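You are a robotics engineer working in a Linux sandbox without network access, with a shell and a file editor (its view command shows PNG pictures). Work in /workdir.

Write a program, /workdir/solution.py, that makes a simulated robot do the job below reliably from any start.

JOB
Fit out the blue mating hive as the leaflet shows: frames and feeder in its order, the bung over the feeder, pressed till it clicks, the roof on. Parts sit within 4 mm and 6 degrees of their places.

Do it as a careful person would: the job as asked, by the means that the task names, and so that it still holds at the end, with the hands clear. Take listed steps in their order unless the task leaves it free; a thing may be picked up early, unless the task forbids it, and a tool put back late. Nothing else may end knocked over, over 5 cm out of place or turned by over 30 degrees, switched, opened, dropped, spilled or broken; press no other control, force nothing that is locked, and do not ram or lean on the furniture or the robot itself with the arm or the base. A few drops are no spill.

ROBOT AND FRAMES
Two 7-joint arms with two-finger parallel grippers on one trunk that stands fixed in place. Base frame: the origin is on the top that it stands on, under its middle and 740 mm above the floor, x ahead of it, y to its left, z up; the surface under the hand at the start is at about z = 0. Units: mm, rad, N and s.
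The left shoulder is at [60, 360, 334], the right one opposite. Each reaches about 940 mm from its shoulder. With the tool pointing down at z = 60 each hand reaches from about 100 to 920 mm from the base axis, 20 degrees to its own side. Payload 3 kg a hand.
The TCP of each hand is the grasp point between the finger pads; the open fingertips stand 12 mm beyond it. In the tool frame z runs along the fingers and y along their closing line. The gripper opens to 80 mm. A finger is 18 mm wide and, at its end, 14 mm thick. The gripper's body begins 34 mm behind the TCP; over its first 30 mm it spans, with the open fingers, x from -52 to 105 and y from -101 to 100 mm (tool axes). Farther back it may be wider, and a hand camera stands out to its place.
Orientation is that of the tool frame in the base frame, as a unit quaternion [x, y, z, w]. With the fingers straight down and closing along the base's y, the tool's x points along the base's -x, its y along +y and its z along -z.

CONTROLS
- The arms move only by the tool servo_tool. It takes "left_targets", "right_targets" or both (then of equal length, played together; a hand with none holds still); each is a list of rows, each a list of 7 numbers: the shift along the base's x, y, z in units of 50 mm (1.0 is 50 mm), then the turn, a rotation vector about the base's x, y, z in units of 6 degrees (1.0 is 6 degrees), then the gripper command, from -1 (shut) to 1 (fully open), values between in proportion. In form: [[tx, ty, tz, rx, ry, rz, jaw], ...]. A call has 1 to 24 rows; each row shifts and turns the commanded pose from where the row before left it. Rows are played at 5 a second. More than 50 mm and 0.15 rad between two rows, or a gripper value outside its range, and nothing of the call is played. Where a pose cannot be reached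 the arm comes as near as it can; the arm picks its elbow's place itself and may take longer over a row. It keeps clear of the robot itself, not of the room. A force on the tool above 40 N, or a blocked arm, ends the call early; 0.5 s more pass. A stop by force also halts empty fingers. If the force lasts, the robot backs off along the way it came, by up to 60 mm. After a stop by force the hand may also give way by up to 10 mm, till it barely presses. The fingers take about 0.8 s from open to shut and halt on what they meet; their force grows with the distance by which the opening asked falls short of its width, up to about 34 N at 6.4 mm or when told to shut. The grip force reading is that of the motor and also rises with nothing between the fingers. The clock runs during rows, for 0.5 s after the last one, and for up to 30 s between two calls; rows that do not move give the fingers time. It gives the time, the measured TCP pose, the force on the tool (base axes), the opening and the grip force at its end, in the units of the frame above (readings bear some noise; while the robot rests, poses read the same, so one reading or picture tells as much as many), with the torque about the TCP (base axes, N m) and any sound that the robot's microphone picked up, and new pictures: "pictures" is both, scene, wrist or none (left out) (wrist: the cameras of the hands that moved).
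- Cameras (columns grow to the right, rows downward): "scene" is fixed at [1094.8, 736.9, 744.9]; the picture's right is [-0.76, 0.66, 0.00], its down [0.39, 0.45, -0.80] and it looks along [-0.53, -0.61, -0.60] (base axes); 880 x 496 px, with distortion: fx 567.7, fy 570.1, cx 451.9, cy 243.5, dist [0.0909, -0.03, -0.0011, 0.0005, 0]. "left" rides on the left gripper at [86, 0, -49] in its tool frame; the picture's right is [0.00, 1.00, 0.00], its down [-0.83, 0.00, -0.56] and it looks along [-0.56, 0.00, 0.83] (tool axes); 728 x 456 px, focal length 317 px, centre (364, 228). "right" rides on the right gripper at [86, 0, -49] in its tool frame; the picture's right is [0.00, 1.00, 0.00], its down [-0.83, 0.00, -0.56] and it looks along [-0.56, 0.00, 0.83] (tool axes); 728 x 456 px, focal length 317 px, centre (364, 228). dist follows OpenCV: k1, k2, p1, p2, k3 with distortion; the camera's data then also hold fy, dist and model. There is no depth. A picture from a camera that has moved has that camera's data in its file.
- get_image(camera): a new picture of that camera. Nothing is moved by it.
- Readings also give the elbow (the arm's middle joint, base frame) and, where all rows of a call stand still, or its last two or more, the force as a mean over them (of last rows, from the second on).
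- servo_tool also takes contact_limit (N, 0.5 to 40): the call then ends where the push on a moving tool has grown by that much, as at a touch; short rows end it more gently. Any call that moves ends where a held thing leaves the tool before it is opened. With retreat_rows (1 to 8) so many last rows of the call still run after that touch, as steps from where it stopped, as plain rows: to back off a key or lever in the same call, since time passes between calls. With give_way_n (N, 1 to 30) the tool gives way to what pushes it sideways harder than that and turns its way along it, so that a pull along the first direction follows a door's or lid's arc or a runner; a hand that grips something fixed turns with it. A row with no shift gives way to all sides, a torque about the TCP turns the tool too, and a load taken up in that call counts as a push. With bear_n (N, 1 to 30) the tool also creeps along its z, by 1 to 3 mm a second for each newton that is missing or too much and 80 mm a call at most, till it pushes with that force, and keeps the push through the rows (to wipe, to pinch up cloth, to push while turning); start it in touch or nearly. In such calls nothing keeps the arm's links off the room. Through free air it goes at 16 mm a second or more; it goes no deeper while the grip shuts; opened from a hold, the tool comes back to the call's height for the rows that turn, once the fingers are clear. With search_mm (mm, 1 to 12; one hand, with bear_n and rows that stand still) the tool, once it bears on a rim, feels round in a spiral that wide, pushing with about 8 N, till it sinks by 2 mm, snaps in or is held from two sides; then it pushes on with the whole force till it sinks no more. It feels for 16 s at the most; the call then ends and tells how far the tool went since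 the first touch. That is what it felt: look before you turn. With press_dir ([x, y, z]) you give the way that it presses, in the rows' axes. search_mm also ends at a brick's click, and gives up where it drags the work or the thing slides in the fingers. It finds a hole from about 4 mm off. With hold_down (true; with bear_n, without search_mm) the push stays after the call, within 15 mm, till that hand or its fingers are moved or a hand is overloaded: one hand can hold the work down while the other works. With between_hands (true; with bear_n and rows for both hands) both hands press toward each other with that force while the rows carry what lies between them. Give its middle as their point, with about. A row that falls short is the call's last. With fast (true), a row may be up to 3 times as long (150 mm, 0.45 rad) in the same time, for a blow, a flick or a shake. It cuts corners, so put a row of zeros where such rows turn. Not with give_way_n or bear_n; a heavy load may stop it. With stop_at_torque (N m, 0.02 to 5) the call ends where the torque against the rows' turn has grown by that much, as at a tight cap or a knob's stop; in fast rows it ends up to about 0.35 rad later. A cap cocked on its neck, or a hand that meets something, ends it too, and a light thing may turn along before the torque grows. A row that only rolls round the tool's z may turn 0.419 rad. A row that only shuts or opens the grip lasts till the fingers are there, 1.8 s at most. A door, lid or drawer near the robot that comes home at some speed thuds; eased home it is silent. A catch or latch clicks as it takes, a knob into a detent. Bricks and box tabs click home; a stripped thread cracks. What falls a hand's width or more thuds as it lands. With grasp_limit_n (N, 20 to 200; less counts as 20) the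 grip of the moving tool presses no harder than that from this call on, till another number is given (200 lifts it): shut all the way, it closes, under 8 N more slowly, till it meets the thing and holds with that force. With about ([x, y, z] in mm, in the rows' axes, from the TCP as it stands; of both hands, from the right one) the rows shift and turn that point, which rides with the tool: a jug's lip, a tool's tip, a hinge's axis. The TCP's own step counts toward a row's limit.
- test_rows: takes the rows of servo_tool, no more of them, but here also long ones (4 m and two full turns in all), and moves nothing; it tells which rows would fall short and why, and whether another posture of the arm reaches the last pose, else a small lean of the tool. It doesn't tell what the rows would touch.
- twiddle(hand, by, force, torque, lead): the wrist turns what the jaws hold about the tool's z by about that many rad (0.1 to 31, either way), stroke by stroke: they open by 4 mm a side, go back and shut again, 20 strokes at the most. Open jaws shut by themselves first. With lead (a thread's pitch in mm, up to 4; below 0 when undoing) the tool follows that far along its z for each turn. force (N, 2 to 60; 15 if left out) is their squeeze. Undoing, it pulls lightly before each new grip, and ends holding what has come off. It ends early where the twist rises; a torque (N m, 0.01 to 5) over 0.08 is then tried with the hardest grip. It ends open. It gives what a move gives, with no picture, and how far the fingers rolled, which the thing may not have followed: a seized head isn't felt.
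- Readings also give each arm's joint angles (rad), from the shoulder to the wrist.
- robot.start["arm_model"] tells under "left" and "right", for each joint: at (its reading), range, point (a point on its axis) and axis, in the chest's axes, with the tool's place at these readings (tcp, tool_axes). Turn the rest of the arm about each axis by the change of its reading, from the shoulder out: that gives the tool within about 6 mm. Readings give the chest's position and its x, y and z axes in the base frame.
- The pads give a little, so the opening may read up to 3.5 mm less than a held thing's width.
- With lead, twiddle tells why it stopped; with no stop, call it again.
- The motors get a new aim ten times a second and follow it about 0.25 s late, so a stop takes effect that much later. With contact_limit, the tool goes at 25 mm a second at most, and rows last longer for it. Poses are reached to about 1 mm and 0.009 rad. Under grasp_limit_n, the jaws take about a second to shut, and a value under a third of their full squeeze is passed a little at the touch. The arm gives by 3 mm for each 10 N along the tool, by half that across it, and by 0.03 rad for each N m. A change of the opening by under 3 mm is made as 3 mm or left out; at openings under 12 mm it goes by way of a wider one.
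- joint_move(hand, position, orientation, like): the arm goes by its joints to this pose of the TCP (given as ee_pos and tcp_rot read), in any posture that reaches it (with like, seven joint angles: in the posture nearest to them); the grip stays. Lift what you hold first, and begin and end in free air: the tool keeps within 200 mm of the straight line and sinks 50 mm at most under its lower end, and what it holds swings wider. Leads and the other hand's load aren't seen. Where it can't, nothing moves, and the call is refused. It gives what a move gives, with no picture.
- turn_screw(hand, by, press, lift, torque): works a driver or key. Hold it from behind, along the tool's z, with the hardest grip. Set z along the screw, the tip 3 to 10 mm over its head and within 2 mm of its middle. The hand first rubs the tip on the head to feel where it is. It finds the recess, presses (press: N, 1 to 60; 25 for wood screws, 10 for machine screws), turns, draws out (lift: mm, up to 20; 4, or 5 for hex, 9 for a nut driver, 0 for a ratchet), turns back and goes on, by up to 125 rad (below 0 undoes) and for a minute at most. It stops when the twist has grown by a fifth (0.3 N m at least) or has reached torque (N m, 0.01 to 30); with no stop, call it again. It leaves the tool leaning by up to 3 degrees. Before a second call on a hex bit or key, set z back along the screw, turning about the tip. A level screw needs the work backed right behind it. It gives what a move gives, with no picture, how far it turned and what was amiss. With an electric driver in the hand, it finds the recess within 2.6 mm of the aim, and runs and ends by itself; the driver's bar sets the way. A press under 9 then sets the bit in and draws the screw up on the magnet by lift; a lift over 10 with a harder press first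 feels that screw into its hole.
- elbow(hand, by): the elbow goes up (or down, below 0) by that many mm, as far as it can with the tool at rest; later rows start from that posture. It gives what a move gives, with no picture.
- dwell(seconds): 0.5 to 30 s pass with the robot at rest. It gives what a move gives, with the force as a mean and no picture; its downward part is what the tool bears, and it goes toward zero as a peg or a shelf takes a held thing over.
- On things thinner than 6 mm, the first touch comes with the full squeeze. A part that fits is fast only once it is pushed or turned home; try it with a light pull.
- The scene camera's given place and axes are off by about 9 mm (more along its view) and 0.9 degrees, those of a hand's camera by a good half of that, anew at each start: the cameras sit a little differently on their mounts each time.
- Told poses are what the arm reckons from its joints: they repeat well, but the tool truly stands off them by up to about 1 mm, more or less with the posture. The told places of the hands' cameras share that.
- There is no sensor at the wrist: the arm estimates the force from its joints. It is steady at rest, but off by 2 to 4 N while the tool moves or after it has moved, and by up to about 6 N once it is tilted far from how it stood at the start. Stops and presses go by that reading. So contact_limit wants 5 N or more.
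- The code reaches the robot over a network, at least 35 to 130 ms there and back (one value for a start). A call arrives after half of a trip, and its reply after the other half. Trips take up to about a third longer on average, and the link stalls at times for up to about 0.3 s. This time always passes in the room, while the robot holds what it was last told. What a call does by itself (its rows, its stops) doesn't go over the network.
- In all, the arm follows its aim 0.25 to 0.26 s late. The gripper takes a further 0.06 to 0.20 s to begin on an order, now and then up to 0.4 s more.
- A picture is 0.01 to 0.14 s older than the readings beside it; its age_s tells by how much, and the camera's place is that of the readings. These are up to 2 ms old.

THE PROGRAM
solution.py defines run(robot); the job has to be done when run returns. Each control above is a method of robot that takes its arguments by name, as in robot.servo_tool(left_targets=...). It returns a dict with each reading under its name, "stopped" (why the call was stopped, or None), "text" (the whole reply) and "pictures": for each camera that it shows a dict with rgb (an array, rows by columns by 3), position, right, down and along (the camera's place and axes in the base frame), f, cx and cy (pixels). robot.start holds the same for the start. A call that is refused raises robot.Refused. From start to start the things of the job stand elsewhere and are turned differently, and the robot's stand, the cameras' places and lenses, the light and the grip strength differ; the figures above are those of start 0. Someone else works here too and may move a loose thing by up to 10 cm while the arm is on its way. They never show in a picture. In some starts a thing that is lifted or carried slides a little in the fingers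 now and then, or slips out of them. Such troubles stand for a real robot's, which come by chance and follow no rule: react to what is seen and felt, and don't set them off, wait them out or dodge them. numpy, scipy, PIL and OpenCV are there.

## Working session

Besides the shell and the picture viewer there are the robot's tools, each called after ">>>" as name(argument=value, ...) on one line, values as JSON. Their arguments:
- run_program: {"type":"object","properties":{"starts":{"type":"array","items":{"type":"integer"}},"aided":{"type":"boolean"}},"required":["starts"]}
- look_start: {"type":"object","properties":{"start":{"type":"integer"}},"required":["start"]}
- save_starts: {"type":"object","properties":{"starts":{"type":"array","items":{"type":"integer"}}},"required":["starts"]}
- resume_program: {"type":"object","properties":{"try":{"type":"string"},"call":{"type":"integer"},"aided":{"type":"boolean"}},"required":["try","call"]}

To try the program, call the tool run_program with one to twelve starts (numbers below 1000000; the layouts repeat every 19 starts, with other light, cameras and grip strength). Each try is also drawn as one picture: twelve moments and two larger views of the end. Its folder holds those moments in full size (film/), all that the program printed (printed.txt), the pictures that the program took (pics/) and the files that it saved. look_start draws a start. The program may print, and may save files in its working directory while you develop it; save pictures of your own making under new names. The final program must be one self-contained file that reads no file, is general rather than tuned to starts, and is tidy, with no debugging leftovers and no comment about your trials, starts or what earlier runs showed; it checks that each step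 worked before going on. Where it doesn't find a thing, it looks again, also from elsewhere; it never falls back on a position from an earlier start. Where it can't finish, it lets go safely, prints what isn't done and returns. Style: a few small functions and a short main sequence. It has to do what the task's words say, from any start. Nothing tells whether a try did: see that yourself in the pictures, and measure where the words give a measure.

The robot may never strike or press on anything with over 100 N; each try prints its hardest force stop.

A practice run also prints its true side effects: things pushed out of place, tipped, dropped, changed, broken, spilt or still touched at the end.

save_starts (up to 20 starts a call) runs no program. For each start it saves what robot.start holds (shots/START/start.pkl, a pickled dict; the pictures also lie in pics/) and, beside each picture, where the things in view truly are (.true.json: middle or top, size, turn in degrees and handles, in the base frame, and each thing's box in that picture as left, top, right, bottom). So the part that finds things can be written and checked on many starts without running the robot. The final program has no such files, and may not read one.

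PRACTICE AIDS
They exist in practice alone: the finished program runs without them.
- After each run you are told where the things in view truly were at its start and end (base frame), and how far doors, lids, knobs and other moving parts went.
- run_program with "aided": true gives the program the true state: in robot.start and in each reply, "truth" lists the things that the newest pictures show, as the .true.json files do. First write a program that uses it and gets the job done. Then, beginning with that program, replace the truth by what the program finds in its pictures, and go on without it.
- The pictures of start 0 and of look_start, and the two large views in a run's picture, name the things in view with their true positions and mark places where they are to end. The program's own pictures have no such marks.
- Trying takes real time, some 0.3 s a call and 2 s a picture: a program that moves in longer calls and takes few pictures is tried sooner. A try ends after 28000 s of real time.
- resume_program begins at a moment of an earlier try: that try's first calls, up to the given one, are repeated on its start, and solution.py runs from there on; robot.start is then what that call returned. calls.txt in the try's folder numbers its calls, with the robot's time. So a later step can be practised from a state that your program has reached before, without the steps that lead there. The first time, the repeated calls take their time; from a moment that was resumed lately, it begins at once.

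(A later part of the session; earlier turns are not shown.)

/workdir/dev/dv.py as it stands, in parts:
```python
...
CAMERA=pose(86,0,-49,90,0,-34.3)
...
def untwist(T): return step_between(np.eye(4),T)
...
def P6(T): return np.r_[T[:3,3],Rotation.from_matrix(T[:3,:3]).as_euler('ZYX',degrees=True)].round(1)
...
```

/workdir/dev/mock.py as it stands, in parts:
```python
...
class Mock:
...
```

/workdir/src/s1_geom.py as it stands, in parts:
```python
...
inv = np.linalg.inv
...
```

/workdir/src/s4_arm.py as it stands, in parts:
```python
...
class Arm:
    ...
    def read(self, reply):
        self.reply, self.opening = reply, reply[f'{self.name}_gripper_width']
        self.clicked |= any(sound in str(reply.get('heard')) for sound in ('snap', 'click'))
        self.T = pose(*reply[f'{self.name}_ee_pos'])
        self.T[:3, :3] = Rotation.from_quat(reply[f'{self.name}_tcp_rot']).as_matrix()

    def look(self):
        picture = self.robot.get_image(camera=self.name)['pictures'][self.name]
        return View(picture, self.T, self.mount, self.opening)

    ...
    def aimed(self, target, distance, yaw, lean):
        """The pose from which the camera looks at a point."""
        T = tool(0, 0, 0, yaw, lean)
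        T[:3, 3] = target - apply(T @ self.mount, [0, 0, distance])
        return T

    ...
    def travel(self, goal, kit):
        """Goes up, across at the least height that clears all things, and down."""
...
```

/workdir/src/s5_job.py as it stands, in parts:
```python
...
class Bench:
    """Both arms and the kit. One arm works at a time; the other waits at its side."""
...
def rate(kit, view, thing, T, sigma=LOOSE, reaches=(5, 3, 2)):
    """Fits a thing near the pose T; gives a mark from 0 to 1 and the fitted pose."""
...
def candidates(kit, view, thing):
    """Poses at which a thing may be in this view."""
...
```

```bash
cd /workdir; cat dev/mock.py dev/hook.py dev/build.py dev/mocks.sh dev/tr.sh; cat dev/dv.py; ls runs shots
```

```text
# kinematic mock of the robot, for logic checks only
exec(open('/workdir/dev/dv.py').read())
cv2.setNumThreads(1)
BLUE,WOOD,DARK,WHITE=(110,145,165),(195,135,70),(25,22,20),(235,222,195)
def model(n):
    if n=='hive':
        S=[(b,BLUE) for b in [box(-134,134,-78,-69.3,12,157),box(-134,134,69.3,78,12,157),box(-134,-124.8,-78,78,12,157),box(124.8,134,-78,78,12,157)]]
        S+=[(b,(85,115,130)) for b in [box(-133,133,-77.9,-58,12,138),box(-133,133,58,77.9,12,138),box(-133,-118,-77,77,12,149),box(118,133,-77,77,12,149)]]
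        S+=[(box(x+9.5,x+26.5 if x<90 else 120,*sorted((58.1*e,69*e)),130,149),(100,130,150)) for x in range(-126,91,36) for e in (-1,1)]
        return S+[(box(-130,130,-70,70,12.5,20),(90,80,70)),(box(-76.2,76.2,-78.05,-77,20.2,29.5),DARK),(box(34.6,105.8,-78.05,-77,44,61.6),DARK),(box(28.4,112,-95.5,-78,38,44),WOOD)]
    if n=='slide': return [(b,WHITE) for b in [prism(tongue(75.5,130,3.4,8),0,7.2),box(-40,40,-5,0,0,13),box(-6,6,-46,-5,0,21.5)]]
    if n=='block': return [(b,(180,62,44)) for b in [prism(tongue(34.7,19,2,3),0,16),box(-39,39,-4,0,7,20),box(-6,6,-30,-4,0,18)]]
    if n in('yellow','brown','green'):
        c=dict(yellow=(235,195,80),brown=(90,56,38),green=(75,130,60))[n]; t=12 if n=='green' else 8
        return [(box(-9,9,-67,67,-10,0),c),(box(-t,t,-53,53,-94,-10),tuple(.6*np.array(c)))]
    if n=='crown': return [(box(-124,124,-68.5,68.5,0,8),WOOD),(box(11.3,25.8,-34,34,8,28),(170,112,58)),(box(-42.8,-29.2,-17.2,17.2,7,8.05),DARK),(prism(circle(90,12.7),7,8.05),DARK)]
    if n=='cage': return [(b,(225,105,35)) for b in [box(-6.5,6.5,-17,17,0,52.5),box(-11,11,-22,22,52.5,55.4),box(-6.2,6.2,-16,16,55.4,72)]]
    if n=='bung': return [(prism(circle(0,17),8,21.5),(85,52,33)),(prism(circle(0,12.5),0,8),(85,52,33))]
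    if n=='stand': return [(b+[40,0,0],c) for b,c in [(box(-35,35,-24,24,0,66),(180,112,55)),(box(-120,40,-28,28,10,18),(150,95,48)),(box(-135,135,-190,35,0,10),(85,82,62)),(box(-17.5,17.5,-7,7,65,66.05),DARK)]]
    if n=='roof': return [(prism([(-92,22),(92,22),(92,24),(0,57),(-92,24)],-146,146,YZ),(135,118,92)),(box(-60,60,-7.7,7.7,54,78),WOOD),(box(-140,140,-86,86,0,22),BLUE)]
    if n=='rack': return [(box(-142,102,55,71,-116,-10),(160,100,50)),(box(-142,102,-71,-55,-116,-10),(160,100,50))]
    if n=='leaflet': return [(prism([(-96,0),(96,0),(70,265)],-210,210,YZ),WHITE)]
    if n=='mat': return [(box(-140,140,-80,80,0,10),(85,82,62))]
    if n=='finger': return [(box(-9,9,0,14,-3,12),(30,28,26)),(prism([(0,-3),(14,-3),(29,-30),(4,-30)],-11,11,YZ),(170,160,150))]
class Obj:
    def __init__(s,n,T):
        s.n,s.T,s.host=n,T,None; s.solids=[(b.reshape(-1,3),np.unique(ConvexHull(b.reshape(-1,3)).equations.round(6),axis=0),np.array(c,np.float32)) for b,c in model(n)]
    def depth(s,P):
        L=apply(inv(s.T),P).T; return max(-(p[:,:3]@L+p[:,3:]).max(0).min() for _,p,_ in s.solids)
U,Vv=np.meshgrid((np.arange(728)-363.5)/317,(np.arange(456)-227.5)/317); RAY=np.dstack([U,Vv,np.ones_like(U)]).astype(np.float32)
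def render(objs,eye,rng):
    d=RAY@eye[2,:3].astype(np.float32); Z=np.where(d<-1e-3,-eye[2,3]/np.minimum(d,-1e-3),1e5).astype(np.float32); im=np.empty((456,728,3),np.float32); im[:]=(170,122,68)
    for o in objs:
        E=inv(o.T)@eye
        for c,p,col in o.solids:
            q=apply(inv(E),c)
            if (q[:,2]<5).all(): continue
            if (q[:,2]<5).any(): a,b=np.array([0,0]),np.array([728,456])
            else:
                px=q[:,:2]/q[:,2:]*317+(363.5,227.5); a=np.maximum(px.min(0)-1,0).astype(int); b=np.minimum(px.max(0)+2,(728,456)).astype(int)
            if (b<=a).any(): continue
            sl=np.s_[a[1]:b[1],a[0]:b[0]]; R=RAY[sl]; n=(p[:,:3]@E[:3,:3]).astype(np.float32); off=(p[:,:3]@E[:3,3]+p[:,3]).astype(np.float32)
            ent=np.zeros(R.shape[:2],np.float32); lv=np.full(R.shape[:2],1e9,np.float32); face=np.zeros(R.shape[:2],np.int8)
            for k in range(len(p)):
                s=R[0,:,0]*n[k,0]+(R[:,0,1]*n[k,1]+n[k,2]+1e-9)[:,None]; s[s==0]=1e-9; t=-off[k]/s
                m=(s<0)&(t>ent); ent[m]=t[m]; face[m]=k; lv=np.where(s>0,np.minimum(lv,t),lv)
            m=(ent<lv)&(ent<Z[sl])&(ent>1); N=p[:,:3]@o.T[:3,:3].T; sh=(.68+.32*N@[.25,.35,.9]).astype(np.float32)
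            Z[sl][m]=ent[m]; im[sl][m]=col*sh[face[m]][:,None]
    return (cv2.GaussianBlur(im,(0,0),.8)+rng.normal(0,1.5,im.shape).astype(np.float32)).clip(0,255).astype(np.uint8)
HANDLE=dict(hive=((0,68,125),20),slide=((0,-30,12),12),block=((0,-19,10),12),yellow=((0,0,-4),18),brown=((0,0,-4),18),green=((0,0,-4),18),crown=((18.5,0,20),14.5),cage=((0,0,65),12.4),bung=((0,0,16),34),roof=((0,0,68),15.5))
class Mock:
    class Refused(Exception): pass
    def __init__(s,start,hook=None):
        s.rng=np.random.default_rng(start); d=pickle.load(open(f'/workdir/shots/{start%19}/start.pkl','rb')); s.t=0; s.calls=0; s.pics=0; s.hook=hook; s.notes=[]
        s.objs=[Obj(n,T) for n,T in truth(start)]; s.by={o.n:o for o in s.objs}
        s.objs+=[Obj('rack',s.by['green'].T.copy()),Obj('mat',pose(595,s.by['slide'].T[1,3]+90,0,90)),Obj('mat',s.by['crown'].T@pose(-30,10,-10))]; s.objs+=[Obj('leaflet',pose(219,s.by['stand'].T[1,3]-45,0,90))]; s.fing=[Obj('finger',np.eye(4)) for _ in range(2)]
        s.A={}
        for h,side in (('left',1),('right',-1)):
            s.A[h]=dict(side=side,cmd=tool(*d[h+'_ee_pos']),T=tool(*d[h+'_ee_pos']),w=80.,load=None,yaw=0.,mount=CAMERA@twist(s.rng.normal(0,1,6)*[3,3,8,.35,.35,.35]))
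        s.start=s.reply(None); s.start['pictures']={h:s.picture(h,False) for h in s.A}
    def note(s,*a):
        t=' '.join(map(str,a))
        if not s.notes or s.notes[-1]!=t: s.notes.append(t); print('   MOCK t=%.0f'%s.t,t)
    def picture(s,h,draw=True):
        a=s.A[h]; E=a['T']@CAMERA
        for f,turn in zip(s.fing,(0,180)): f.T=a['T']@pose(yaw=turn)@pose(y=a['w']/2)
        s.last=render(s.objs+s.fing,a['T']@a['mount'],s.rng) if draw else None
        return dict(rgb=s.last,position=E[:3,3],right=E[:3,0],down=E[:3,1],along=E[:3,2],f=317.,cx=364.,cy=228.)
    def get_image(s,camera): s.t+=.1; s.pics+=1; return dict(pictures={camera:s.picture(camera)})
    def reply(s,stopped,text=''):
        r=dict(stopped=stopped,text=text,time_s=s.t,heard=text or None)
        for h,a in s.A.items():
            b=np.degrees(np.arctan2(a['T'][1,3]-360*a['side'],a['T'][0,3]-60))
            r.update({h+'_ee_pos':a['T'][:3,3].round(1),h+'_tcp_rot':Rotation.from_matrix(a['T'][:3,:3]).as_quat().round(3),h+'_gripper_width':a['w']-(.5 if a['load'] else 0),h+'_force':[0,0,0],h+'_ft_torque':[0,0,0],h+'_grip_force':0,h+'_joint angles':[0]*6+[a['side']*np.radians(a['yaw']-b)]})
        return r
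    def moveobj(s,o,T):
        D=T@inv(o.T); o.T=T
        for q in s.objs:
            if q.host is o: s.moveobj(q,D@q.T)
    def seats(s,o):
        H,C=s.by['hive'],s.by['crown']
        if o.n in('yellow','brown','green'): return H,[pose(x,0,150,y) for x in range(-90,91,36) for y in (0,180)]
        return dict(slide=(H,[pose(0,-78,21.3)]),block=(H,[pose(70.2,-78,44.8)]),crown=(H,[pose(z=150)]),cage=(C,[pose(-36,0,-44.5,y) for y in (0,180)]),bung=(C,[pose(90)]),roof=(H,[pose(z=146,yaw=y) for y in (0,180)]),hive=(H,[]))[o.n]
    def release(s,o):
        H,S=s.seats(o)
        for seat in S:
            e=untwist(inv(H.T@seat)@o.T)
            if norm(e[:3])<13 and (norm(e[3:])<6 or o.n=='bung'):
                s.note('seat',o.n,seat[0,3],e.round(1)); o.host=H; o.T=H.T@seat@pose(y=min(0,e[1]) if o.n in('slide','block') else 0); return
        z=FLOOR[o.n] if o.n not in('yellow','brown','green','bung','cage') else o.T[2,3]
        if o.n=='block' and s.by['crown'].depth(apply(o.T,[[0,0,0]])*[1,1,0]+[0,0,14])>0: z=18
        s.note('down',o.n,o.T[:3,3].round(0),round(heading(o.T)),'drop %.1f'%(o.T[2,3]-z)); s.moveobj(o,pose(*o.T[:2,3],z,heading(o.T)))
    def servo_tool(s,left_targets=None,right_targets=None,fast=False,contact_limit=None,bear_n=None,search_mm=None,**kw):
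        h='left' if left_targets else 'right'; a=s.A[h]; rows=left_targets or right_targets; s.calls+=1; s.t+=.6; assert len(rows)<=24; json.dumps(rows); stopped=None
        for r in rows:
            r=np.array(r); k=3 if fast else 1; assert norm(r[:3])<=k and norm(r[3:6])*6<=8.59*k and abs(r[6])<=1,r
            T=a['cmd'].copy(); T[:3,3]+=r[:3]*50; T[:3,:3]=twist(np.r_[0,0,0,r[3:6]*6])[:3,:3]@T[:3,:3]; a['cmd']=T
            s.t+=max(.2,norm(r[:3])*2 if contact_limit else 0); old=a['T']
            if norm(r[:6])>1e-6: a['T']=T@twist(s.rng.normal(0,1,6)*[.15,.15,.15,.05,.05,.05])
            a['yaw']+=wrap(tool_angles(T)[0]-a['yaw']); sh=np.array([60,360*a['side'],334]); rel=a['side']*(a['yaw']-np.degrees(np.arctan2(T[1,3]-sh[1],T[0,3]-60)))
            x,y,z=apply(inv(T),sh); span=np.hypot(np.hypot(x,y)-88,z+207)
            if not -207<rel<117: s.note('!!wrist',h,round(rel,-1))
            if not 180<span<715: s.note('!!reach',h,round(span,-1))
            if norm(T[:3,3]-s.A['left' if h=='right' else 'right']['T'][:3,3])<330: s.note('!!arms near')
            if a['load']:
                o=a['load']; s.moveobj(o,a['T']@a['grip']); P=apply(o.T,SH[o.n].points); H,S=s.seats(o)
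                for q in s.objs:
                    if q is not o and q.host is not o and q.depth(P)>2.5 and not any(norm(apply(inv(H.T@seat),o.T[:3,3])[[0,2] if o.n in('slide','block') else [0,1]])<3 for seat in S) and not(q.n=='stand' and o.n=='cage'): s.note('!!load hits',o.n,q.n)
            w=(r[6]+1)*40
            if abs(w-a['w'])>.5 and (w>a['w'] or not a['load']):
                if norm(r[:6])<1e-6: s.t+=.5
                if a['load']: o=a['load']; a['load']=None; s.release(o)
                elif w<a['w']:
                    for o in s.objs:
                        if o.n in HANDLE:
                            c,wd=HANDLE[o.n]; p=apply(inv(a['T'])@o.T,c)
                            if abs(p[0])<15 and abs(p[1])<(a['w']-wd)/2+.1 and -6<p[2]<14 and w<wd:
                                G=inv(a['T'])@o.T; ax=G[:3,1 if o.n in('hive','roof') else 0]; ax=ax*np.sign(ax[1])
                                F=pose(*p)@(twist(np.r_[0,0,0,np.degrees(np.cross(ax,[0,1,0]))]) if o.n!='bung' else np.eye(4))@pose(*-p)
                                a['grip']=pose(y=-p[1])@F@G; a['load']=o; o.host=None; w=wd; s.note('grip',h,o.n,p.round(1),tool_angles(T).round(0)); break
                a['w']=w
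            P=apply(a['T'],np.vstack([HAND.points,finger_points(a['w'])]))
            if P[:,2].min()<3: s.note('!!table')
            for q in s.objs:
                if q is not a['load'] and (dq:=q.depth(P))>0:
                    if q.n in('slide','block') and q.host and a['w']<1:
                        while q.depth(P)>0 and apply(inv(q.host.T),q.T[:3,3])[1]<-78: q.T=q.T@pose(y=.2)
                    elif dq>.7: s.note('!!hand hits',q.n)
            if s.hook and (stopped:=s.hook(s,a)): break
        return s.reply(stopped,'a click' if bear_n and bear_n>20 else '')
    def dwell(s,seconds): s.t+=seconds; return s.reply(None)
if __name__=='__main__':
    for st in map(int,sys.argv[1:]):
        print('== start',st); m=Mock(st); t=time.time(); run(m)
        print('END',st,'sim %.0f calls %d pics %d real %.0f'%(m.t,m.calls,m.pics,time.time()-t),'seated',sum(o.host is not None for o in m.objs),'warn',sum('!!' in n for n in m.notes)); cv2.imwrite('/workdir/v/mock.png',m.last[...,::-1])


# ================================================================ DEV ONLY
import pickle, sys, time, zlib, traceback, base64
np.set_printoptions(suppress=True, linewidth=200, precision=1, floatmode='fixed')
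DEV = dict(ONLY={}, STATE=None, TRIES=2)
#DEVCONFIG
TR = open('trace.txt', 'w', buffering=1)
def tr(*a): print(*a, file=TR)
def P6(T): return np.r_[T[:3, 3], Rotation.from_matrix(T[:3, :3]).as_euler('ZYX', degrees=True)]
class Recorder:
    def __init__(s, robot):
        s.robot, s.start, s.Refused, s.n, s.t, s.truth = robot, robot.start, robot.Refused, 0, 0, None
        s.f = open('log.pkl', 'wb'); s.dump('start', {}, robot.start)
    def dump(s, name, args, r):
        q = dict(r); q['pictures'] = {c: {**p, 'rgb': zlib.crc32(np.ascontiguousarray(p['rgb']).tobytes())} for c, p in (r.get('pictures') or {}).items()}
        pickle.dump((name, args, q), s.f); s.f.flush()
    def __getattr__(s, name):
        def call(**args):
            r = getattr(s.robot, name)(**args); s.n += 1; s.dump(name, args, r)
            st = '>'.join(f.name for f in traceback.extract_stack()[:-1] if f.name not in ('run', 'attempt', 'install', 'play', 'follow', '<module>', 'look', 'main', 'dev_run') and f.filename == run.__code__.co_filename)
            if name == 'get_image':
                tr(f'#{s.n} {st} PIC {args["camera"]}'); s.truth = r.get('truth')
            else:
                s.t = r['time_s']; hs = [h for h in ('left', 'right') if args.get(h + '_targets') or args.get('hand') == h] or ['left']
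                for h in hs:
                    T = pose(*r[h + '_ee_pos']); T[:3, :3] = Rotation.from_quat(r[h + '_tcp_rot']).as_matrix()
                    o = {k: v for k, v in args.items() if not k.endswith('_targets') and v}
                    extra = {k: v for k, v in r.items() if not k.startswith(('stops so', 'stopped in', 'left', 'right', 'chest', 'pictures', 'text', 'time_s', 'truth', 'taken')) and v is not None}
                    tr(f'#{s.n} t{s.t:.0f} {st} {h[0]}{len(args.get(h + "_targets", []))}', o or '', np.r_[T[:3, 3], tool_angles(T)], 'F', np.array(r[h + '_force']), 'w', r[h + '_gripper_width'], extra or '')
            return r
        return call
_fit = fit
def fit(views, guesses, *a, **k):
    before = [g.T for g in guesses]; out = _fit(views, guesses, *a, **k); who = sys._getframe(1).f_code.co_name
    if who not in ('rate', 'calibrate'):
        for g, B in zip(guesses, before): tr(f'    {who} {g.shape.colour} {g.found}/{g.sought}', P6(g.T), 'moved', step_between(np.eye(4), inv(B) @ g.T))
        if len(guesses) == 2: tr('    rel', P6(inv(guesses[1].T) @ guesses[0].T))
    return out
_put = Thing.put
def put(s, T, parent=None):
    who = sys._getframe(1).f_code.co_name; _put(s, T, parent)
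    if who in ('spot', 'take', 'refresh', 'calibrate'): tr(f'    put {who} {s.name}', P6(T), 'mark %.2f' % sys._getframe(1).f_locals.get('mark', 0))
Thing.put = put
_attempt = attempt
def state(bench):
    k = bench.kit; idx = lambda p: None if p is None else p.name if isinstance(p, Arm) else k.things.index(p)
    return dict(arms=[(a.mount, a.jaw) for a in bench.arms], things=[(t.local, idx(t.parent)) for t in k.things])
def restore(bench, S):
    k = bench.kit
    for a, (m, j) in zip(bench.arms, S['arms']): a.mount, a.jaw = m, j
    while len(k.things) < len(S['things']): k.things.append(Thing('rack', RACK_BAY, 0, 180))
    for t, (l, p) in zip(k.things, S['things']): t.local, t.parent = l, None if p is None else k.things[p]
def attempt(bench, part):
    R = bench.arms[0].robot; i = bench.kit.parts.index(part)
    only = DEV['ONLY'].get(round(R.start['left_ee_pos'][1]), DEV['ONLY'].get(0))
    if only is not None and i not in only: return
    pickle.dump(state(bench), open(f'state_{i}_{R.n}.pkl', 'wb')); tr(f'=== {i} {part.name} from call {R.n}')
    try: _attempt(bench, part)
    finally: print(f'{i}@{R.t:.0f}', end=' ')
_run = run
def run(robot):
    global survey
    if DEV['STATE']:
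        S = pickle.loads(base64.b64decode(DEV['STATE'])); survey = lambda bench: restore(bench, S)
        robot.start['pictures'] = {h: dict(position=[0, 0, 0], right=[1, 0, 0], down=[0, 1, 0], along=[0, 0, 1], rgb=np.zeros(1)) for h in ('left', 'right')}
    _run(Recorder(robot))
# python3 dev/build.py [final | only=<layout>:<i,j,..>;... | state=<file>]
import sys,glob,base64,pickle
src=''.join(open(f).read() for f in sorted(glob.glob('/workdir/src/s[1-9]*.py')))
if 'final' not in sys.argv:
    cfg=''
    for a in sys.argv[1:]:
        k,v=a.split('=',1)
        if k=='only':
            for item in v.split(';'):
                l,ids=item.split(':'); key=0 if l=='*' else round(pickle.load(open(f'/workdir/shots/{l}/start.pkl','rb'))['left_ee_pos'][1])
                cfg+=f"DEV['ONLY'][{key}]={[int(i) for i in ids.split(',') if i]}\n"
        if k=='state': cfg+=f"DEV['STATE']={base64.b64encode(open(v,'rb').read())!r}\n"
    src+=open('/workdir/dev/hook.py').read().replace('#DEVCONFIG\n',cfg)
open('/workdir/solution.py','w').write(src); compile(src,'s','exec'); print(len(src.splitlines()),'lines')
#!/bin/bash
cd /workdir; export OMP_NUM_THREADS=1; a=("$@"); n=$(( (${#a[@]}+1)/2 ))
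(timeout 570 python3 dev/mock.py ${a[@]:0:$n} > v/m1.txt 2>&1 &  timeout 570 python3 dev/mock.py ${a[@]:$n} > v/m2.txt 2>&1; wait); cat v/m1.txt v/m2.txt | grep -v -e ' grip ' -e ' seat ' -e ' down ' -e '== start' | cut -c1-130
#!/bin/bash
# compact trace: dev/tr.sh run from to
sed -E 's/"(left|right) joints allow[^]]*\],? ?//; s/.stops so far.: .[^N]*N.,? ?//; s/\{.fast.: True\}/fast/; s/\{.contact_limit.: ([0-9]+)\}/cl\1/; s/, .stopped in row [0-9]+ \([a-z ]*\).: ("[^"]*"|\x27[^\x27]*\x27)//; s/stopped in row ([0-9]+) \([a-z ]*\): /r\1 /; s/the force on the tool changed by as much as was asked[^"]*/TOUCH/; s/; the commanded pose[^\x27"]*//; s/\{\}//; s/ +/ /g; s/\[ /[/g; s/-0\.0([] ])/0\1/g; s/\.0([] ])/\1/g' /workdir/runs/$1*/trace.txt | awk -v a=${2:-0} -v b=${3:-9999} '/^#/{n=substr($1,2)+0} n>=a&&n<=b' | cut -c1-${W:-200}
# dev helpers on top of the solution's source parts
import sys,json,glob,pickle,time,os
for _f in sorted(glob.glob('/workdir/src/s[1-9]*.py')): exec(compile(open(_f).read(),_f,'exec'))
np.set_printoptions(suppress=True,linewidth=200,precision=2)
def loadpic(f):
    j=json.load(open(f[:-4]+'.json')); j['rgb']=cv2.imread(f)[...,::-1]; return j
CAMERA=pose(86,0,-49,90,0,-34.3)
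def mkview(j,mount=np.eye(4),opening=80):
    told=pose(*j['position']); told[:3,:3]=Rotation.from_matrix(np.array([j['right'],j['down'],j['along']]).T).as_matrix()
    return View(j,told@inv(CAMERA),CAMERA@mount,opening)
def loadviews(run,mounts=None,opening=80,first=False):
    V={}
    for f in sorted(glob.glob(f'{run}/pics/*.png')):
        n,h=f.split('/')[-1][:-4].split('_')
        if h=='scene' or (n=='000' and not first): continue
        v=mkview(loadpic(f),mounts[h] if mounts else np.eye(4),opening); v.hand=h; V[int(n),h[0]]=v
    return V
def mounts0():
    cal=pickle.load(open('/workdir/runs/003_start0/cal.pkl','rb'))
    return {h:twist(np.r_[x[:3],np.degrees(x[3:6])]) for h,x in cal.items()}
def untwist(T): return step_between(np.eye(4),T)
def draw(v,items,crop=True,sc=2,eye=None,blockers=(),r=1):
    eye=v.eye if eye is None else eye
    im=cv2.resize((255*(v.rgb[...,::-1]/255)**.7).astype(np.uint8),None,fx=sc,fy=sc,interpolation=cv2.INTER_CUBIC); A=[np.zeros((0,2))]
    for k,(sh,T) in enumerate(items):
        i,px,n,o=visible_edges(v,eye,sh,T,[*items[:k],*items[k+1:],*blockers]); A.append(px)
        for p in px: cv2.circle(im,tuple(((p+.5)*sc*16-8).astype(int)),int(16*r),[(255,255,0),(255,0,255),(0,255,0)][k%3],-1,cv2.LINE_AA,4)
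    A=np.vstack(A)
    if crop and len(A):
        a=np.maximum(A.min(0)-12,0)*sc; b=(A.max(0)+12)*sc; im=im[int(a[1]):int(b[1]),int(a[0]):int(b[0])]
    return im
def stack(ims,horiz=False):
    if horiz: return stack([i.transpose(1,0,2) for i in ims]).transpose(1,0,2)
    w=max(i.shape[1] for i in ims)
    return np.vstack([np.pad(i,((0,4),(0,w-i.shape[1]),(0,0))) for i in ims])
def flow(ims,W=1500):
    rows=[[]]
    for i in ims:
        if rows[-1] and sum(j.shape[1]+4 for j in rows[-1])+i.shape[1]>W: rows.append([])
        rows[-1].append(i)
    return stack([stack(r,True) for r in rows])
def ortho(v,T,ex,ey,o,xr,yr,sc,grid=10,eye=None):
    X,Y=np.meshgrid(np.arange(xr[0],xr[1],1/sc),np.arange(yr[1],yr[0],-1/sc))
    uv=v.project(apply(T,np.array(o)+X[...,None]*np.array(ex)+Y[...,None]*np.array(ey)),v.eye if eye is None else eye).astype(np.float32)
    im=cv2.remap(np.ascontiguousarray(v.rgb[...,::-1]),uv[...,0],uv[...,1],cv2.INTER_CUBIC).clip(0,255)
    im=(255*(im/255.)**.7).astype(np.uint8); g=im.copy()
    for x in range(int(np.ceil(xr[0]/grid))*grid,int(xr[1]),grid):
        c=int(round((x-xr[0])*sc)); cv2.line(g,(c,0),(c,im.shape[0]),(0,255,255),1)
        if sc*grid>35 or x%(2*grid)==0:
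            for q in (im,g): cv2.putText(q,str(x),(c+1,10),0,.35,(0,255,0),1)
    for y in range(int(np.ceil(yr[0]/grid))*grid,int(yr[1]),grid):
        c=int(round((yr[1]-y)*sc)); cv2.line(g,(0,c),(im.shape[1],c),(0,255,255),1)
        for q in (im,g): cv2.putText(q,str(y),(0,c-1),0,.35,(0,255,0),1)
    return cv2.addWeighted(im,.72,g,.28,0)
EX,EY,EZ=np.eye(3)
def truth(start):
    """true poses (my origins) of a layout"""
    T={}
    for c in ('scene','left','right'):
        for t in json.load(open(f'/workdir/shots/{start%19}/pics/000_{c}.true.json'))['things']:
            T[t['name'],tuple(t['centre'])]=t
    out=[]
    for (n,c),t in T.items():
        P=pose(c[0],c[1],t['foot_top_z'][0],t['yaw'])
        if n=='hive body': out.append(('hive',P@pose(y=9)))
        elif n=='floor slide': out.append(('slide',P@pose(y=-42)))
        elif n=='entrance block': out.append(('block',pose(c[0],c[1],10,t['yaw'])@pose(y=5)))
        elif 'frame' in n: out.append(({'y':'yellow','b':'brown','f':'green'}[n[0]],raised(P,94)))
        elif n=='crown board': out.append(('crown',P))
        elif n=='queen cage': out.append(('cage',P))
        elif n=='cork bung': out+=[('bung',P),('stand',pose(c[0],c[1],0,t['yaw']-90)@pose(50))]
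        elif n=='hive roof': out.append(('roof',pose(c[0],c[1],10,t['yaw'])))
    return out
SH=dict(hive=hive_shape(),slide=SLIDE,block=BLOCK,yellow=frame_shape('yellow',16),brown=frame_shape('brown',16),green=frame_shape('green',24),crown=crown_shape(),cage=CAGE,bung=BUNG,stand=STAND,roof=roof_shape())
def loadsets():
    out=[]
    for st,k,rgb,T,eye in pickle.load(open('/workdir/v/sets.pkl','rb')):
        out.append((st,k,View(dict(rgb=rgb,f=317,cx=364,cy=228),T,inv(T)@eye,80)))
    return out
TURN=dict(hive=180,slide=360,block=360,yellow=180,brown=180,green=180,crown=360,cage=180,bung=1,stand=360,roof=180)
FLOOR=dict(hive=0,slide=10,block=10,yellow=116,brown=116,green=116,crown=10,cage=11,bung=21,stand=0,roof=10)
import zlib
def readlog(run):
    f=open(glob.glob(f'/workdir/runs/{run}*/log.pkl')[0],'rb'); L=[]
    while True:
        try: L.append(pickle.load(f))
        except EOFError: return L
def runviews(run,mounts=None):
    """call number -> View, with .hand and .truth"""
    d=glob.glob(f'/workdir/runs/{run}*')[0]; L=readlog(run); V={}
    if mounts is None:
        S=pickle.load(open(sorted(glob.glob(d+'/state_*.pkl'))[0],'rb')); mounts=dict(zip(('left','right'),[m for m,_ in S['arms']]))
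    pics={}
    for f in glob.glob(d+'/pics/*.png'):
        im=np.ascontiguousarray(cv2.imread(f)[...,::-1]); pics[zlib.crc32(im.tobytes())]=im
    for n,(name,args,r) in enumerate(L):
        if name!='get_image': last=r; continue
        h=args['camera']; p=dict(r['pictures'][h]); p['rgb']=pics[p['rgb']]
        T=pose(*last[h+'_ee_pos']); T[:3,:3]=Rotation.from_quat(last[h+'_tcp_rot']).as_matrix()
        v=V[n]=View(p,T,mounts[h],last[h+'_gripper_width']); v.hand=h; v.truth=r.get('truth')
    return V
def loadkit(f):
    S=pickle.load(open(glob.glob('/workdir/runs/'+f)[0],'rb')); k=Kit()
    while len(k.things)<len(S['things']): k.things.append(Thing('rack',RACK_BAY,0,180))
    for t,(l,p) in zip(k.things,S['things']): t.local,t.parent=l,None if p is None else k.things[p]
    return k
def P6(T): return np.r_[T[:3,3],Rotation.from_matrix(T[:3,:3]).as_euler('ZYX',degrees=True)].round(1)
def show(v,sc=1): return cv2.resize((255*(v.rgb[...,::-1]/255)**.8).astype(np.uint8),None,fx=sc,fy=sc,interpolation=cv2.INTER_CUBIC)
def overviews():
    out=[(st,[v for s,k,v in loadsets() if s==st and k[0]==1]) for st in (5,15,2,10,13,9)]
    for r in sorted(glob.glob('/workdir/runs/*/state_*.pkl')):
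        d=r.split('/')[-2]
        if d not in [o[-1] for o in out if len(o)>2]:
            V=runviews(d)
            if 2 in V and 4 in V: out.append((int(d.split('start')[1]),[V[2],V[4]],d))
    return [o[:2] for o in out]
runs:
002_start5
003_start0
004_start0
005_start10
005_start13
005_start15
005_start2
005_start5
005_start9
006_start8
007_start0
007_start1
007_start6
007_start9

shots:
0
1
10
11
12
13
14
15
16
17
18
2
3
4
5
6
7
8
9
```

```bash
cd /workdir; cat v/tab.py; export OMP_NUM_THREADS=1; python3 v/tab.py
```

```text
import json,pickle,numpy as np
names=['hive body','floor slide','entrance block','frame feeder','crown board','queen cage','cork bung','hive roof']
print(' '*3+''.join(f'{n:>18}' for n in names))
other={}
for i in range(19):
    T={}
    for c in ('scene','left','right'):
        for t in json.load(open(f'shots/{i}/pics/000_{c}.true.json'))['things']:
            T[t['name']]=t
    print(f'{i:3}'+''.join('%18s'%('%d,%d,%d'%(T[n]['centre'][0],T[n]['centre'][1],T[n]['yaw'])+('*' if n=='queen cage' and T[n]['centre'][2]>47 else '')) if n in T else ' '*18 for n in names))
    for n,t in T.items():
        if n not in names and 'frame' not in n: other.setdefault(n,[]).append((i,[int(x) for x in t['centre']],int(t['yaw'])))
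        if t['tilt']: print('tilt',t)
for n in other: print(n,other[n])
for i in range(19):
    d=pickle.load(open(f'shots/{i}/start.pkl','rb'))
    print(i,d['left_ee_pos'],d['right_ee_pos'],d['pictures']['scene']['position'],d['pictures']['scene']['f'],d['pictures']['left']['f'], 'dist' in d['pictures']['left'])
            hive body       floor slide    entrance block      frame feeder       crown board        queen cage         cork bung         hive roof
  0         410,-4,90       612,-42,-97         620,115,1        425,334,98        601,441,90     628,-197,-175       488,-191,90      536,-438,-76
  1        392,190,92        591,166,-6        610,308,84        391,553,87        570,524,87       632,-1,-128        473,-29,96      571,-252,139
  2        416,-93,90        612,-145,2         612,-1,92        393,247,92        602,291,98       649,-331,85       486,-342,96       494,-543,94
  3        401,215,90      598,139,-175        602,287,90       392,541,108       569,578,108        621,-26,69       458,-45,101     527,-187,-169
  4        383,235,88       639,157,107        605,312,92        390,541,91       546,569,-87      598,-153,-56        439,-51,94       444,-260,94
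  5       307,277,179       580,168,-10      647,302,-157        401,544,90        603,520,96       568,-49,93*        478,-54,93     526,-203,-177
  6        412,247,88         608,133,2       629,294,-12        394,589,95        575,585,95       579,-30,95*        489,-37,95      596,-260,128
  7        389,218,91        619,130,96      671,277,-124       417,533,101       598,547,101      638,-107,-90        487,-61,80      519,-253,-24
  8        371,250,92        572,193,-3        651,331,83        353,632,84        530,592,84         604,15,36         451,-5,92      487,-213,122
  9        397,239,86      597,101,-176       645,265,160        419,551,89        598,528,89       613,-69,-14       434,-76,100     557,-217,-172
 10        396,236,88         613,128,3        610,272,93        413,558,91        593,542,91        627,-17,17        457,-31,93      594,-216,-85
tilt {'name': 'hive roof', 'centre': [594.0, -216.0, 47.0], 'size': [292.0, 184.0, 78.0], 'yaw': -85.0, 'tilt': 3, 'foot_top_z': [0.0, 95.0], 'box': [0, 79, 255, 225]}
 11         404,12,91         615,-55,1         617,89,91        402,378,75        571,313,75      644,-215,-75       473,-242,91      474,-453,-78
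 12        404,231,89         600,156,0        605,300,90        444,544,90        624,523,90       662,17,-134         496,-2,88       567,-197,94
 13        389,241,89        588,121,-5        605,264,85        314,651,70      514,592,-114        641,-28,16        458,-54,90       546,-259,82
 14        395,238,91         610,171,7        598,314,97       394,560,100       575,571,100         643,21,85         480,11,88     507,-225,-109
 15       320,279,-18        588,171,-1         675,328,7        384,581,94        544,636,94       651,-33,175        499,-45,87      525,-257,-61
tilt {'name': 'entrance block', 'centre': [675.0, 328.0, 19.0], 'size': [78.0, 49.0, 20.0], 'yaw': 7.0, 'tilt': 16, 'foot_top_z': [-2.0, 41.0], 'box': [584, 182, 645, 232]}
 16        397,-12,93        593,-41,-4        609,102,86        388,362,97        591,372,89      583,-245,84*       493,-235,84      517,-391,174
 17        393,-21,93         614,-56,2         614,88,92        403,395,84        603,400,78     641,-244,-159       477,-261,91     521,-411,-179
 18       331,277,169       616,138,-83      556,279,-107       405,574,101       585,590,101       549,-37,92*        459,-40,92      564,-202,176
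right hive board [(0, [517, 326, 54], 98), (1, [480, 529, 54], 87), (2, [484, 230, 54], 92), (3, [483, 550, 54], 108), (4, [480, 522, 54], 91), (5, [491, 523, 54], 90), (6, [486, 577, 54], 95), (7, [509, 530, 54], 101), (8, [440, 602, 54], 84), (9, [508, 529, 54], 89), (10, [503, 540, 54], 91), (11, [484, 336, 54], 75), (13, [391, 601, 54], 70), (14, [486, 556, 54], 100), (15, [476, 568, 54], 94), (16, [479, 354, 54], 97), (17, [490, 366, 54], 84), (18, [497, 572, 54], 101)]
front hive board [(0, [600, 2, 5], 90), (1, [595, 211, 5], 84), (2, [611, -99, 5], 92), (3, [597, 189, 5], 90), (4, [604, 214, 5], 92), (5, [588, 213, 5], 80), (7, [599, 193, 5], 85), (8, [575, 239, 5], 87), (9, [598, 168, 5], 91), (10, [610, 174, 5], 93), (11, [614, -9, 5], 91), (12, [600, 202, 5], 90), (13, [591, 167, 5], 85), (15, [588, 217, 5], 89), (16, [596, 5, 5], 86), (17, [612, -10, 5], 92), (18, [593, 178, 5], 91)]
stone dish [(0, [420, 750, 146], 166), (11, [420, 750, 146], 166), (16, [420, 750, 146], 166), (17, [420, 750, 146], 166)]
left hive board [(1, [524, -132, 33], 96), (2, [536, -445, 33], 96), (3, [519, -143, 33], 101), (4, [486, -156, 33], 94), (5, [523, -159, 33], 93), (6, [537, -142, 33], 95), (7, [508, -174, 33], 80), (8, [495, -112, 33], 92), (9, [492, -176, 33], 100), (10, [503, -137, 33], 93), (12, [532, -111, 33], 88), (13, [498, -162, 33], 90), (14, [517, -98, 33], 88), (15, [533, -155, 33], 87), (18, [504, -147, 33], 92)]
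hive leaflet [(6, [219, -68, 133], 88), (12, [215, -85, 133], 89), (14, [219, -86, 133], 91)]
0 [546.6, 409.8, 316.7] [482.7, -48.8, 385.0] [1094.8  736.9  744.9] 567.7 317.0 False
1 [382.6, 508.8, 409.7] [559.2, 38.7, 324.9] [847.1 931.8 770.5] 549.1 317.0 False
2 [590.8, 303.6, 390.2] [563.8, -173.8, 373.0] [1175. -791.  754.] 561.7 317.0 False
3 [371.2, 533.0, 377.2] [483.7, 39.8, 371.1] [1177.8 -386.1 1248.5] 616.7 317.0 False
4 [368.8, 561.3, 406.3] [556.1, 66.2, 317.5] [1045.7  284.9 1489.6] 658.0 317.0 False
5 [464.9, 484.7, 308.2] [554.5, 77.3, 333.4] [1490.9  889.7 1423.7] 658.0 317.0 False
6 [434.7, 528.5, 371.4] [482.0, 52.1, 381.7] [1377.6 1009.6  972.9] 658.0 317.0 False
7 [429.9, 551.1, 359.6] [548.9, 109.6, 347.7] [1050.2 -643.6 1222.6] 566.2 317.0 False
8 [422.8, 522.0, 403.7] [628.3, 74.8, 303.8] [1137.9 1149.3 1007. ] 658.0 317.0 False
9 [424.4, 476.0, 392.6] [483.0, 40.7, 382.2] [1106.2  715.3  804. ] 598.3 317.0 False
10 [436.3, 542.8, 411.0] [510.2, 100.9, 387.3] [1143.  -800.2  986. ] 610.8 317.0 False
11 [530.6, 422.6, 343.7] [521.9, -71.0, 329.9] [1009.2 -544.5 1018.8] 464.2 317.0 False
12 [369.4, 562.7, 409.5] [482.6, 47.0, 336.9] [1003.8 -530.3  790.2] 436.2 317.0 False
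13 [384.6, 509.9, 405.1] [481.4, 52.7, 405.3] [ 997.2 -599.9 1286.8] 509.6 317.0 False
14 [459.7, 522.8, 393.9] [482.6, 49.5, 407.9] [1129.4 1067.3 1075.2] 658.0 317.0 False
15 [443.7, 503.9, 322.2] [544.7, 12.3, 324.7] [1181.1 -502.7 1269.5] 604.2 317.0 False
16 [510.4, 412.0, 301.6] [531.3, -76.6, 395.2] [1053.2 -599.6  864.7] 502.7 317.0 False
17 [438.8, 347.6, 324.5] [483.7, -37.4, 388.4] [1091.5 -674.1  776.3] 550.7 317.0 False
18 [361.7, 537.7, 326.7] [561.3, 36.7, 358.6] [ 949.3 1011.8 1224.4] 658.0 317.0 False
```

View /workdir/shots/18/pics/000_scene.png

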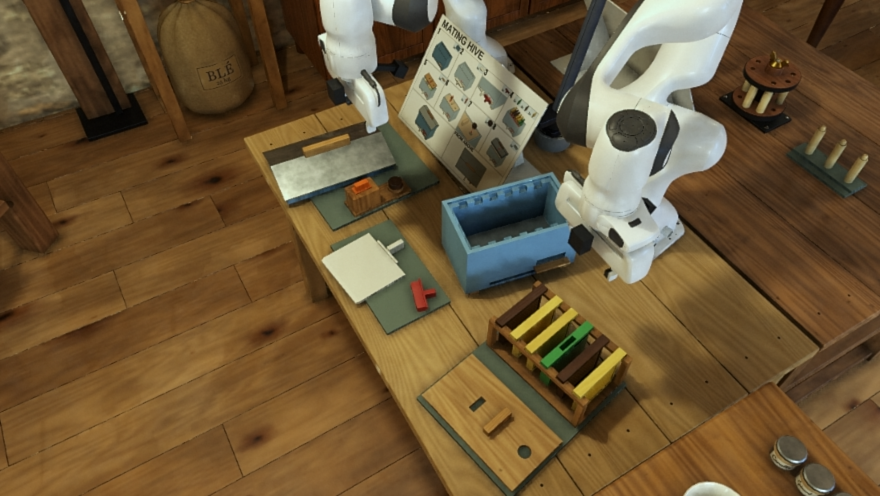

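```bash
cd /workdir; dev/mocks.sh 4 5 12 15 18 2
```

```text
Stopped, as the hive body is not to be seen. Not fitted: floor slide, entrance block, yellow frame, brown frame, brown frame, yell
END 4 sim 46 calls 17 pics 12 real 5 seated 0 warn 0
   MOCK t=17 !!arms near
Trying again: the floor slide cannot be taken.
Trying again: the floor slide cannot be taken.
Trying again: the floor slide cannot be taken.
Stopped, as the floor slide would not go into its place. Not fitted: floor slide, entrance block, yellow frame, brown frame, brown
END 5 sim 102 calls 37 pics 16 real 13 seated 0 warn 1
Stopped, as the entrance block would not go into its place. Not fitted: entrance block, yellow frame, brown frame, brown frame, ye
END 12 sim 183 calls 83 pics 25 real 15 seated 1 warn 0
   MOCK t=16 !!arms near
Trying again: the crown board cannot be taken.
Trying again: the crown board cannot be taken.
Trying again: the crown board cannot be taken.
Stopped, as the crown board would not go into its place. Not fitted: crown board, queen cage, bung, roof
END 15 sim 319 calls 153 pics 52 real 21 seated 8 warn 1
Stopped, as the entrance block would not go into its place. Not fitted: entrance block, yellow frame, brown frame, brown frame, ye
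END 18 sim 231 calls 100 pics 29 real 17 seated 1 warn 0
END 2 sim 363 calls 178 pics 61 real 22 seated 12 warn 0
```

```bash
cd /workdir; export OMP_NUM_THREADS=1; cat > v/t20.py <<'E'
import sys; sys.argv=sys.argv[:1]+sys.argv[1:]
src=open('/workdir/dev/mock.py').read().split("if __name__")[0]; exec(src)
for st in map(int,sys.argv[1:]):
    m=Mock(st); b=Bench(m); kit=b.kit; views=[]
    for arm, y in zip(b.arms[::-1], (-230, 340)):
        arm.travel(arm.aimed((510, y, 0), 540, 0, 30), kit); views.append(arm.look())
    print(st,[untwist(inv(CAMERA)@m.A[h]['mount']).round(1) for h in ('right','left')], P6(m.by['hive'].T))
    for v in views:
        print('  ',[(round(mk,2),P6(T)[:4].tolist()) for mk,T in (rate(kit,v,kit.hive,T) for T in candidates(kit,v,kit.hive)) if mk>.25])
E
python3 v/t20.py 4 23 42 61 80; cat v/t11.py
```

```text
4 [array([ -1.9,   0.4, -12.9,   0.1,   0.1,   0.6]), array([-2. , -0.5, 13.3,  0.2, -0.6, -0. ])] [374.  235.3   0.   88.    0.    0. ]
   [(np.float64(0.59), [371.5, 229.7, -2.3, 89.2]), (np.float64(0.34), [370.1, 138.6, 1.5, 89.4]), (np.float64(0.39), [370.2, 202.8, 0.3, 89.0]), (np.float64(0.38), [369.8, 165.7, 1.4, 89.2]), (np.float64(0.3), [315.7, 170.4, 0.2, 0.1])]
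   [(np.float64(0.53), [375.2, 242.7, -2.4, 88.0]), (np.float64(0.42), [376.4, 278.3, -1.8, 88.1]), (np.float64(0.28), [370.7, 352.5, 0.7, 91.9]), (np.float64(0.3), [428.6, 288.2, 1.0, 177.9])]
23 [array([ 2.7,  1.8,  6.6,  0.3,  0.1, -0.2]), array([ 1.7,  0.7, -0.5, -0.8,  0.2, -0.7])] [374.  235.3   0.   88.    0.    0. ]
   [(np.float64(0.87), [376.4, 232.7, 4.1, 87.7]), (np.float64(0.41), [319.8, 181.1, 0.3, -0.7])]
   [(np.float64(0.85), [364.4, 234.3, 0.9, 87.2]), (np.float64(0.51), [366.6, 269.5, 1.3, 87.4]), (np.float64(0.26), [362.2, 308.1, -2.0, 90.2])]
42 [array([ 0.4, -0.9, -0.1, -0.3,  0.3,  0.3]), array([ 0.9, -3.1,  6. ,  0.3, -0.7, -0.5])] [374.  235.3   0.   88.    0.    0. ]
   [(np.float64(0.84), [370.6, 231.4, -1.5, 88.2]), (np.float64(0.27), [370.7, 142.3, -1.5, 89.7]), (np.float64(0.38), [314.8, 176.8, 0.2, -0.4])]
   [(np.float64(0.83), [379.4, 241.9, 3.7, 87.6]), (np.float64(0.54), [380.7, 275.4, 4.5, 88.0]), (np.float64(0.34), [381.7, 312.3, 1.0, 87.7]), (np.float64(0.29), [434.8, 286.0, -0.1, 177.8]), (np.float64(0.27), [376.0, 350.4, -2.1, 91.1])]
61 [array([ 2.5, -2.8, -4.5,  1. , -0.4, -0.2]), array([-1.7, -3.2,  8.5, -0.4, -0.6,  0.2])] [374.  235.3   0.   88.    0.    0. ]
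   [(np.float64(0.82), [387.9, 235.9, -2.4, 87.8]), (np.float64(0.32), [384.3, 146.3, 0.4, 88.3]), (np.float64(0.3), [384.5, 161.7, 0.6, 88.2]), (np.float64(0.3), [386.6, 205.3, -0.6, 87.9])]
   [(np.float64(0.85), [373.3, 241.3, 7.7, 88.3]), (np.float64(0.36), [373.9, 275.9, 2.3, 88.4]), (np.float64(0.34), [374.8, 313.7, 0.8, 88.3]), (np.float64(0.29), [428.0, 288.0, -0.6, 178.4])]
80 [array([ 0.4,  0.3,  6.9,  0.1, -0.3, -0.3]), array([ 2.9, -1.2, -4.6, -0.4, -0.4,  0.9])] [374.  235.3   0.   88.    0.    0. ]
   [(np.float64(0.85), [377.1, 239.5, 6.3, 87.5]), (np.float64(0.4), [319.7, 189.5, 0.3, -1.0])]
   [(np.float64(0.84), [373.2, 234.9, -4.0, 88.8]), (np.float64(0.46), [373.4, 287.6, 0.2, 89.1]), (np.float64(0.41), [373.7, 304.6, 0.4, 89.1]), (np.float64(0.4), [373.9, 321.6, -2.0, 89.7])]
exec(open('dev/dv.py').read())
cv2.setNumThreads(1)
names=dict(hive='hive',stand='stand',slide='slide',block='block',crown='crown',cage='cage',bung='bung',roof='roof')
for st,vs in overviews():
    TT=dict(truth(st)); line=[]
    for n in ('hive','stand','green','slide','block','crown','cage','bung','roof'):
        kit=Kit(); th=kit.frames[-1] if n=='green' else getattr(kit,n)
        if n!='hive': kit.hive.put(TT['hive'])
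        if n in('cage','bung'): kit.stand.put(TT['stand'])
        R=[]; t=time.time()
        for v in vs:
            for k,T in enumerate(candidates(kit,v,th)):
                m,T=rate(kit,v,th,T); ok=norm((T-TT[n])[:2,3])<8 and (n=='bung' or abs((heading(T)-heading(TT[n])+TURN[n]/2)%TURN[n]-TURN[n]/2)<6); R.append((m,ok,k))
        tr=max([r for r in R if r[1]],default=(0,0,9)); fa=max([r[0] for r in R if not r[1]],default=0)
        line.append('%s %.2f(%d)/%.2f'%(n,tr[0],tr[2],fa))
    print('%2d'%st,*line)
```

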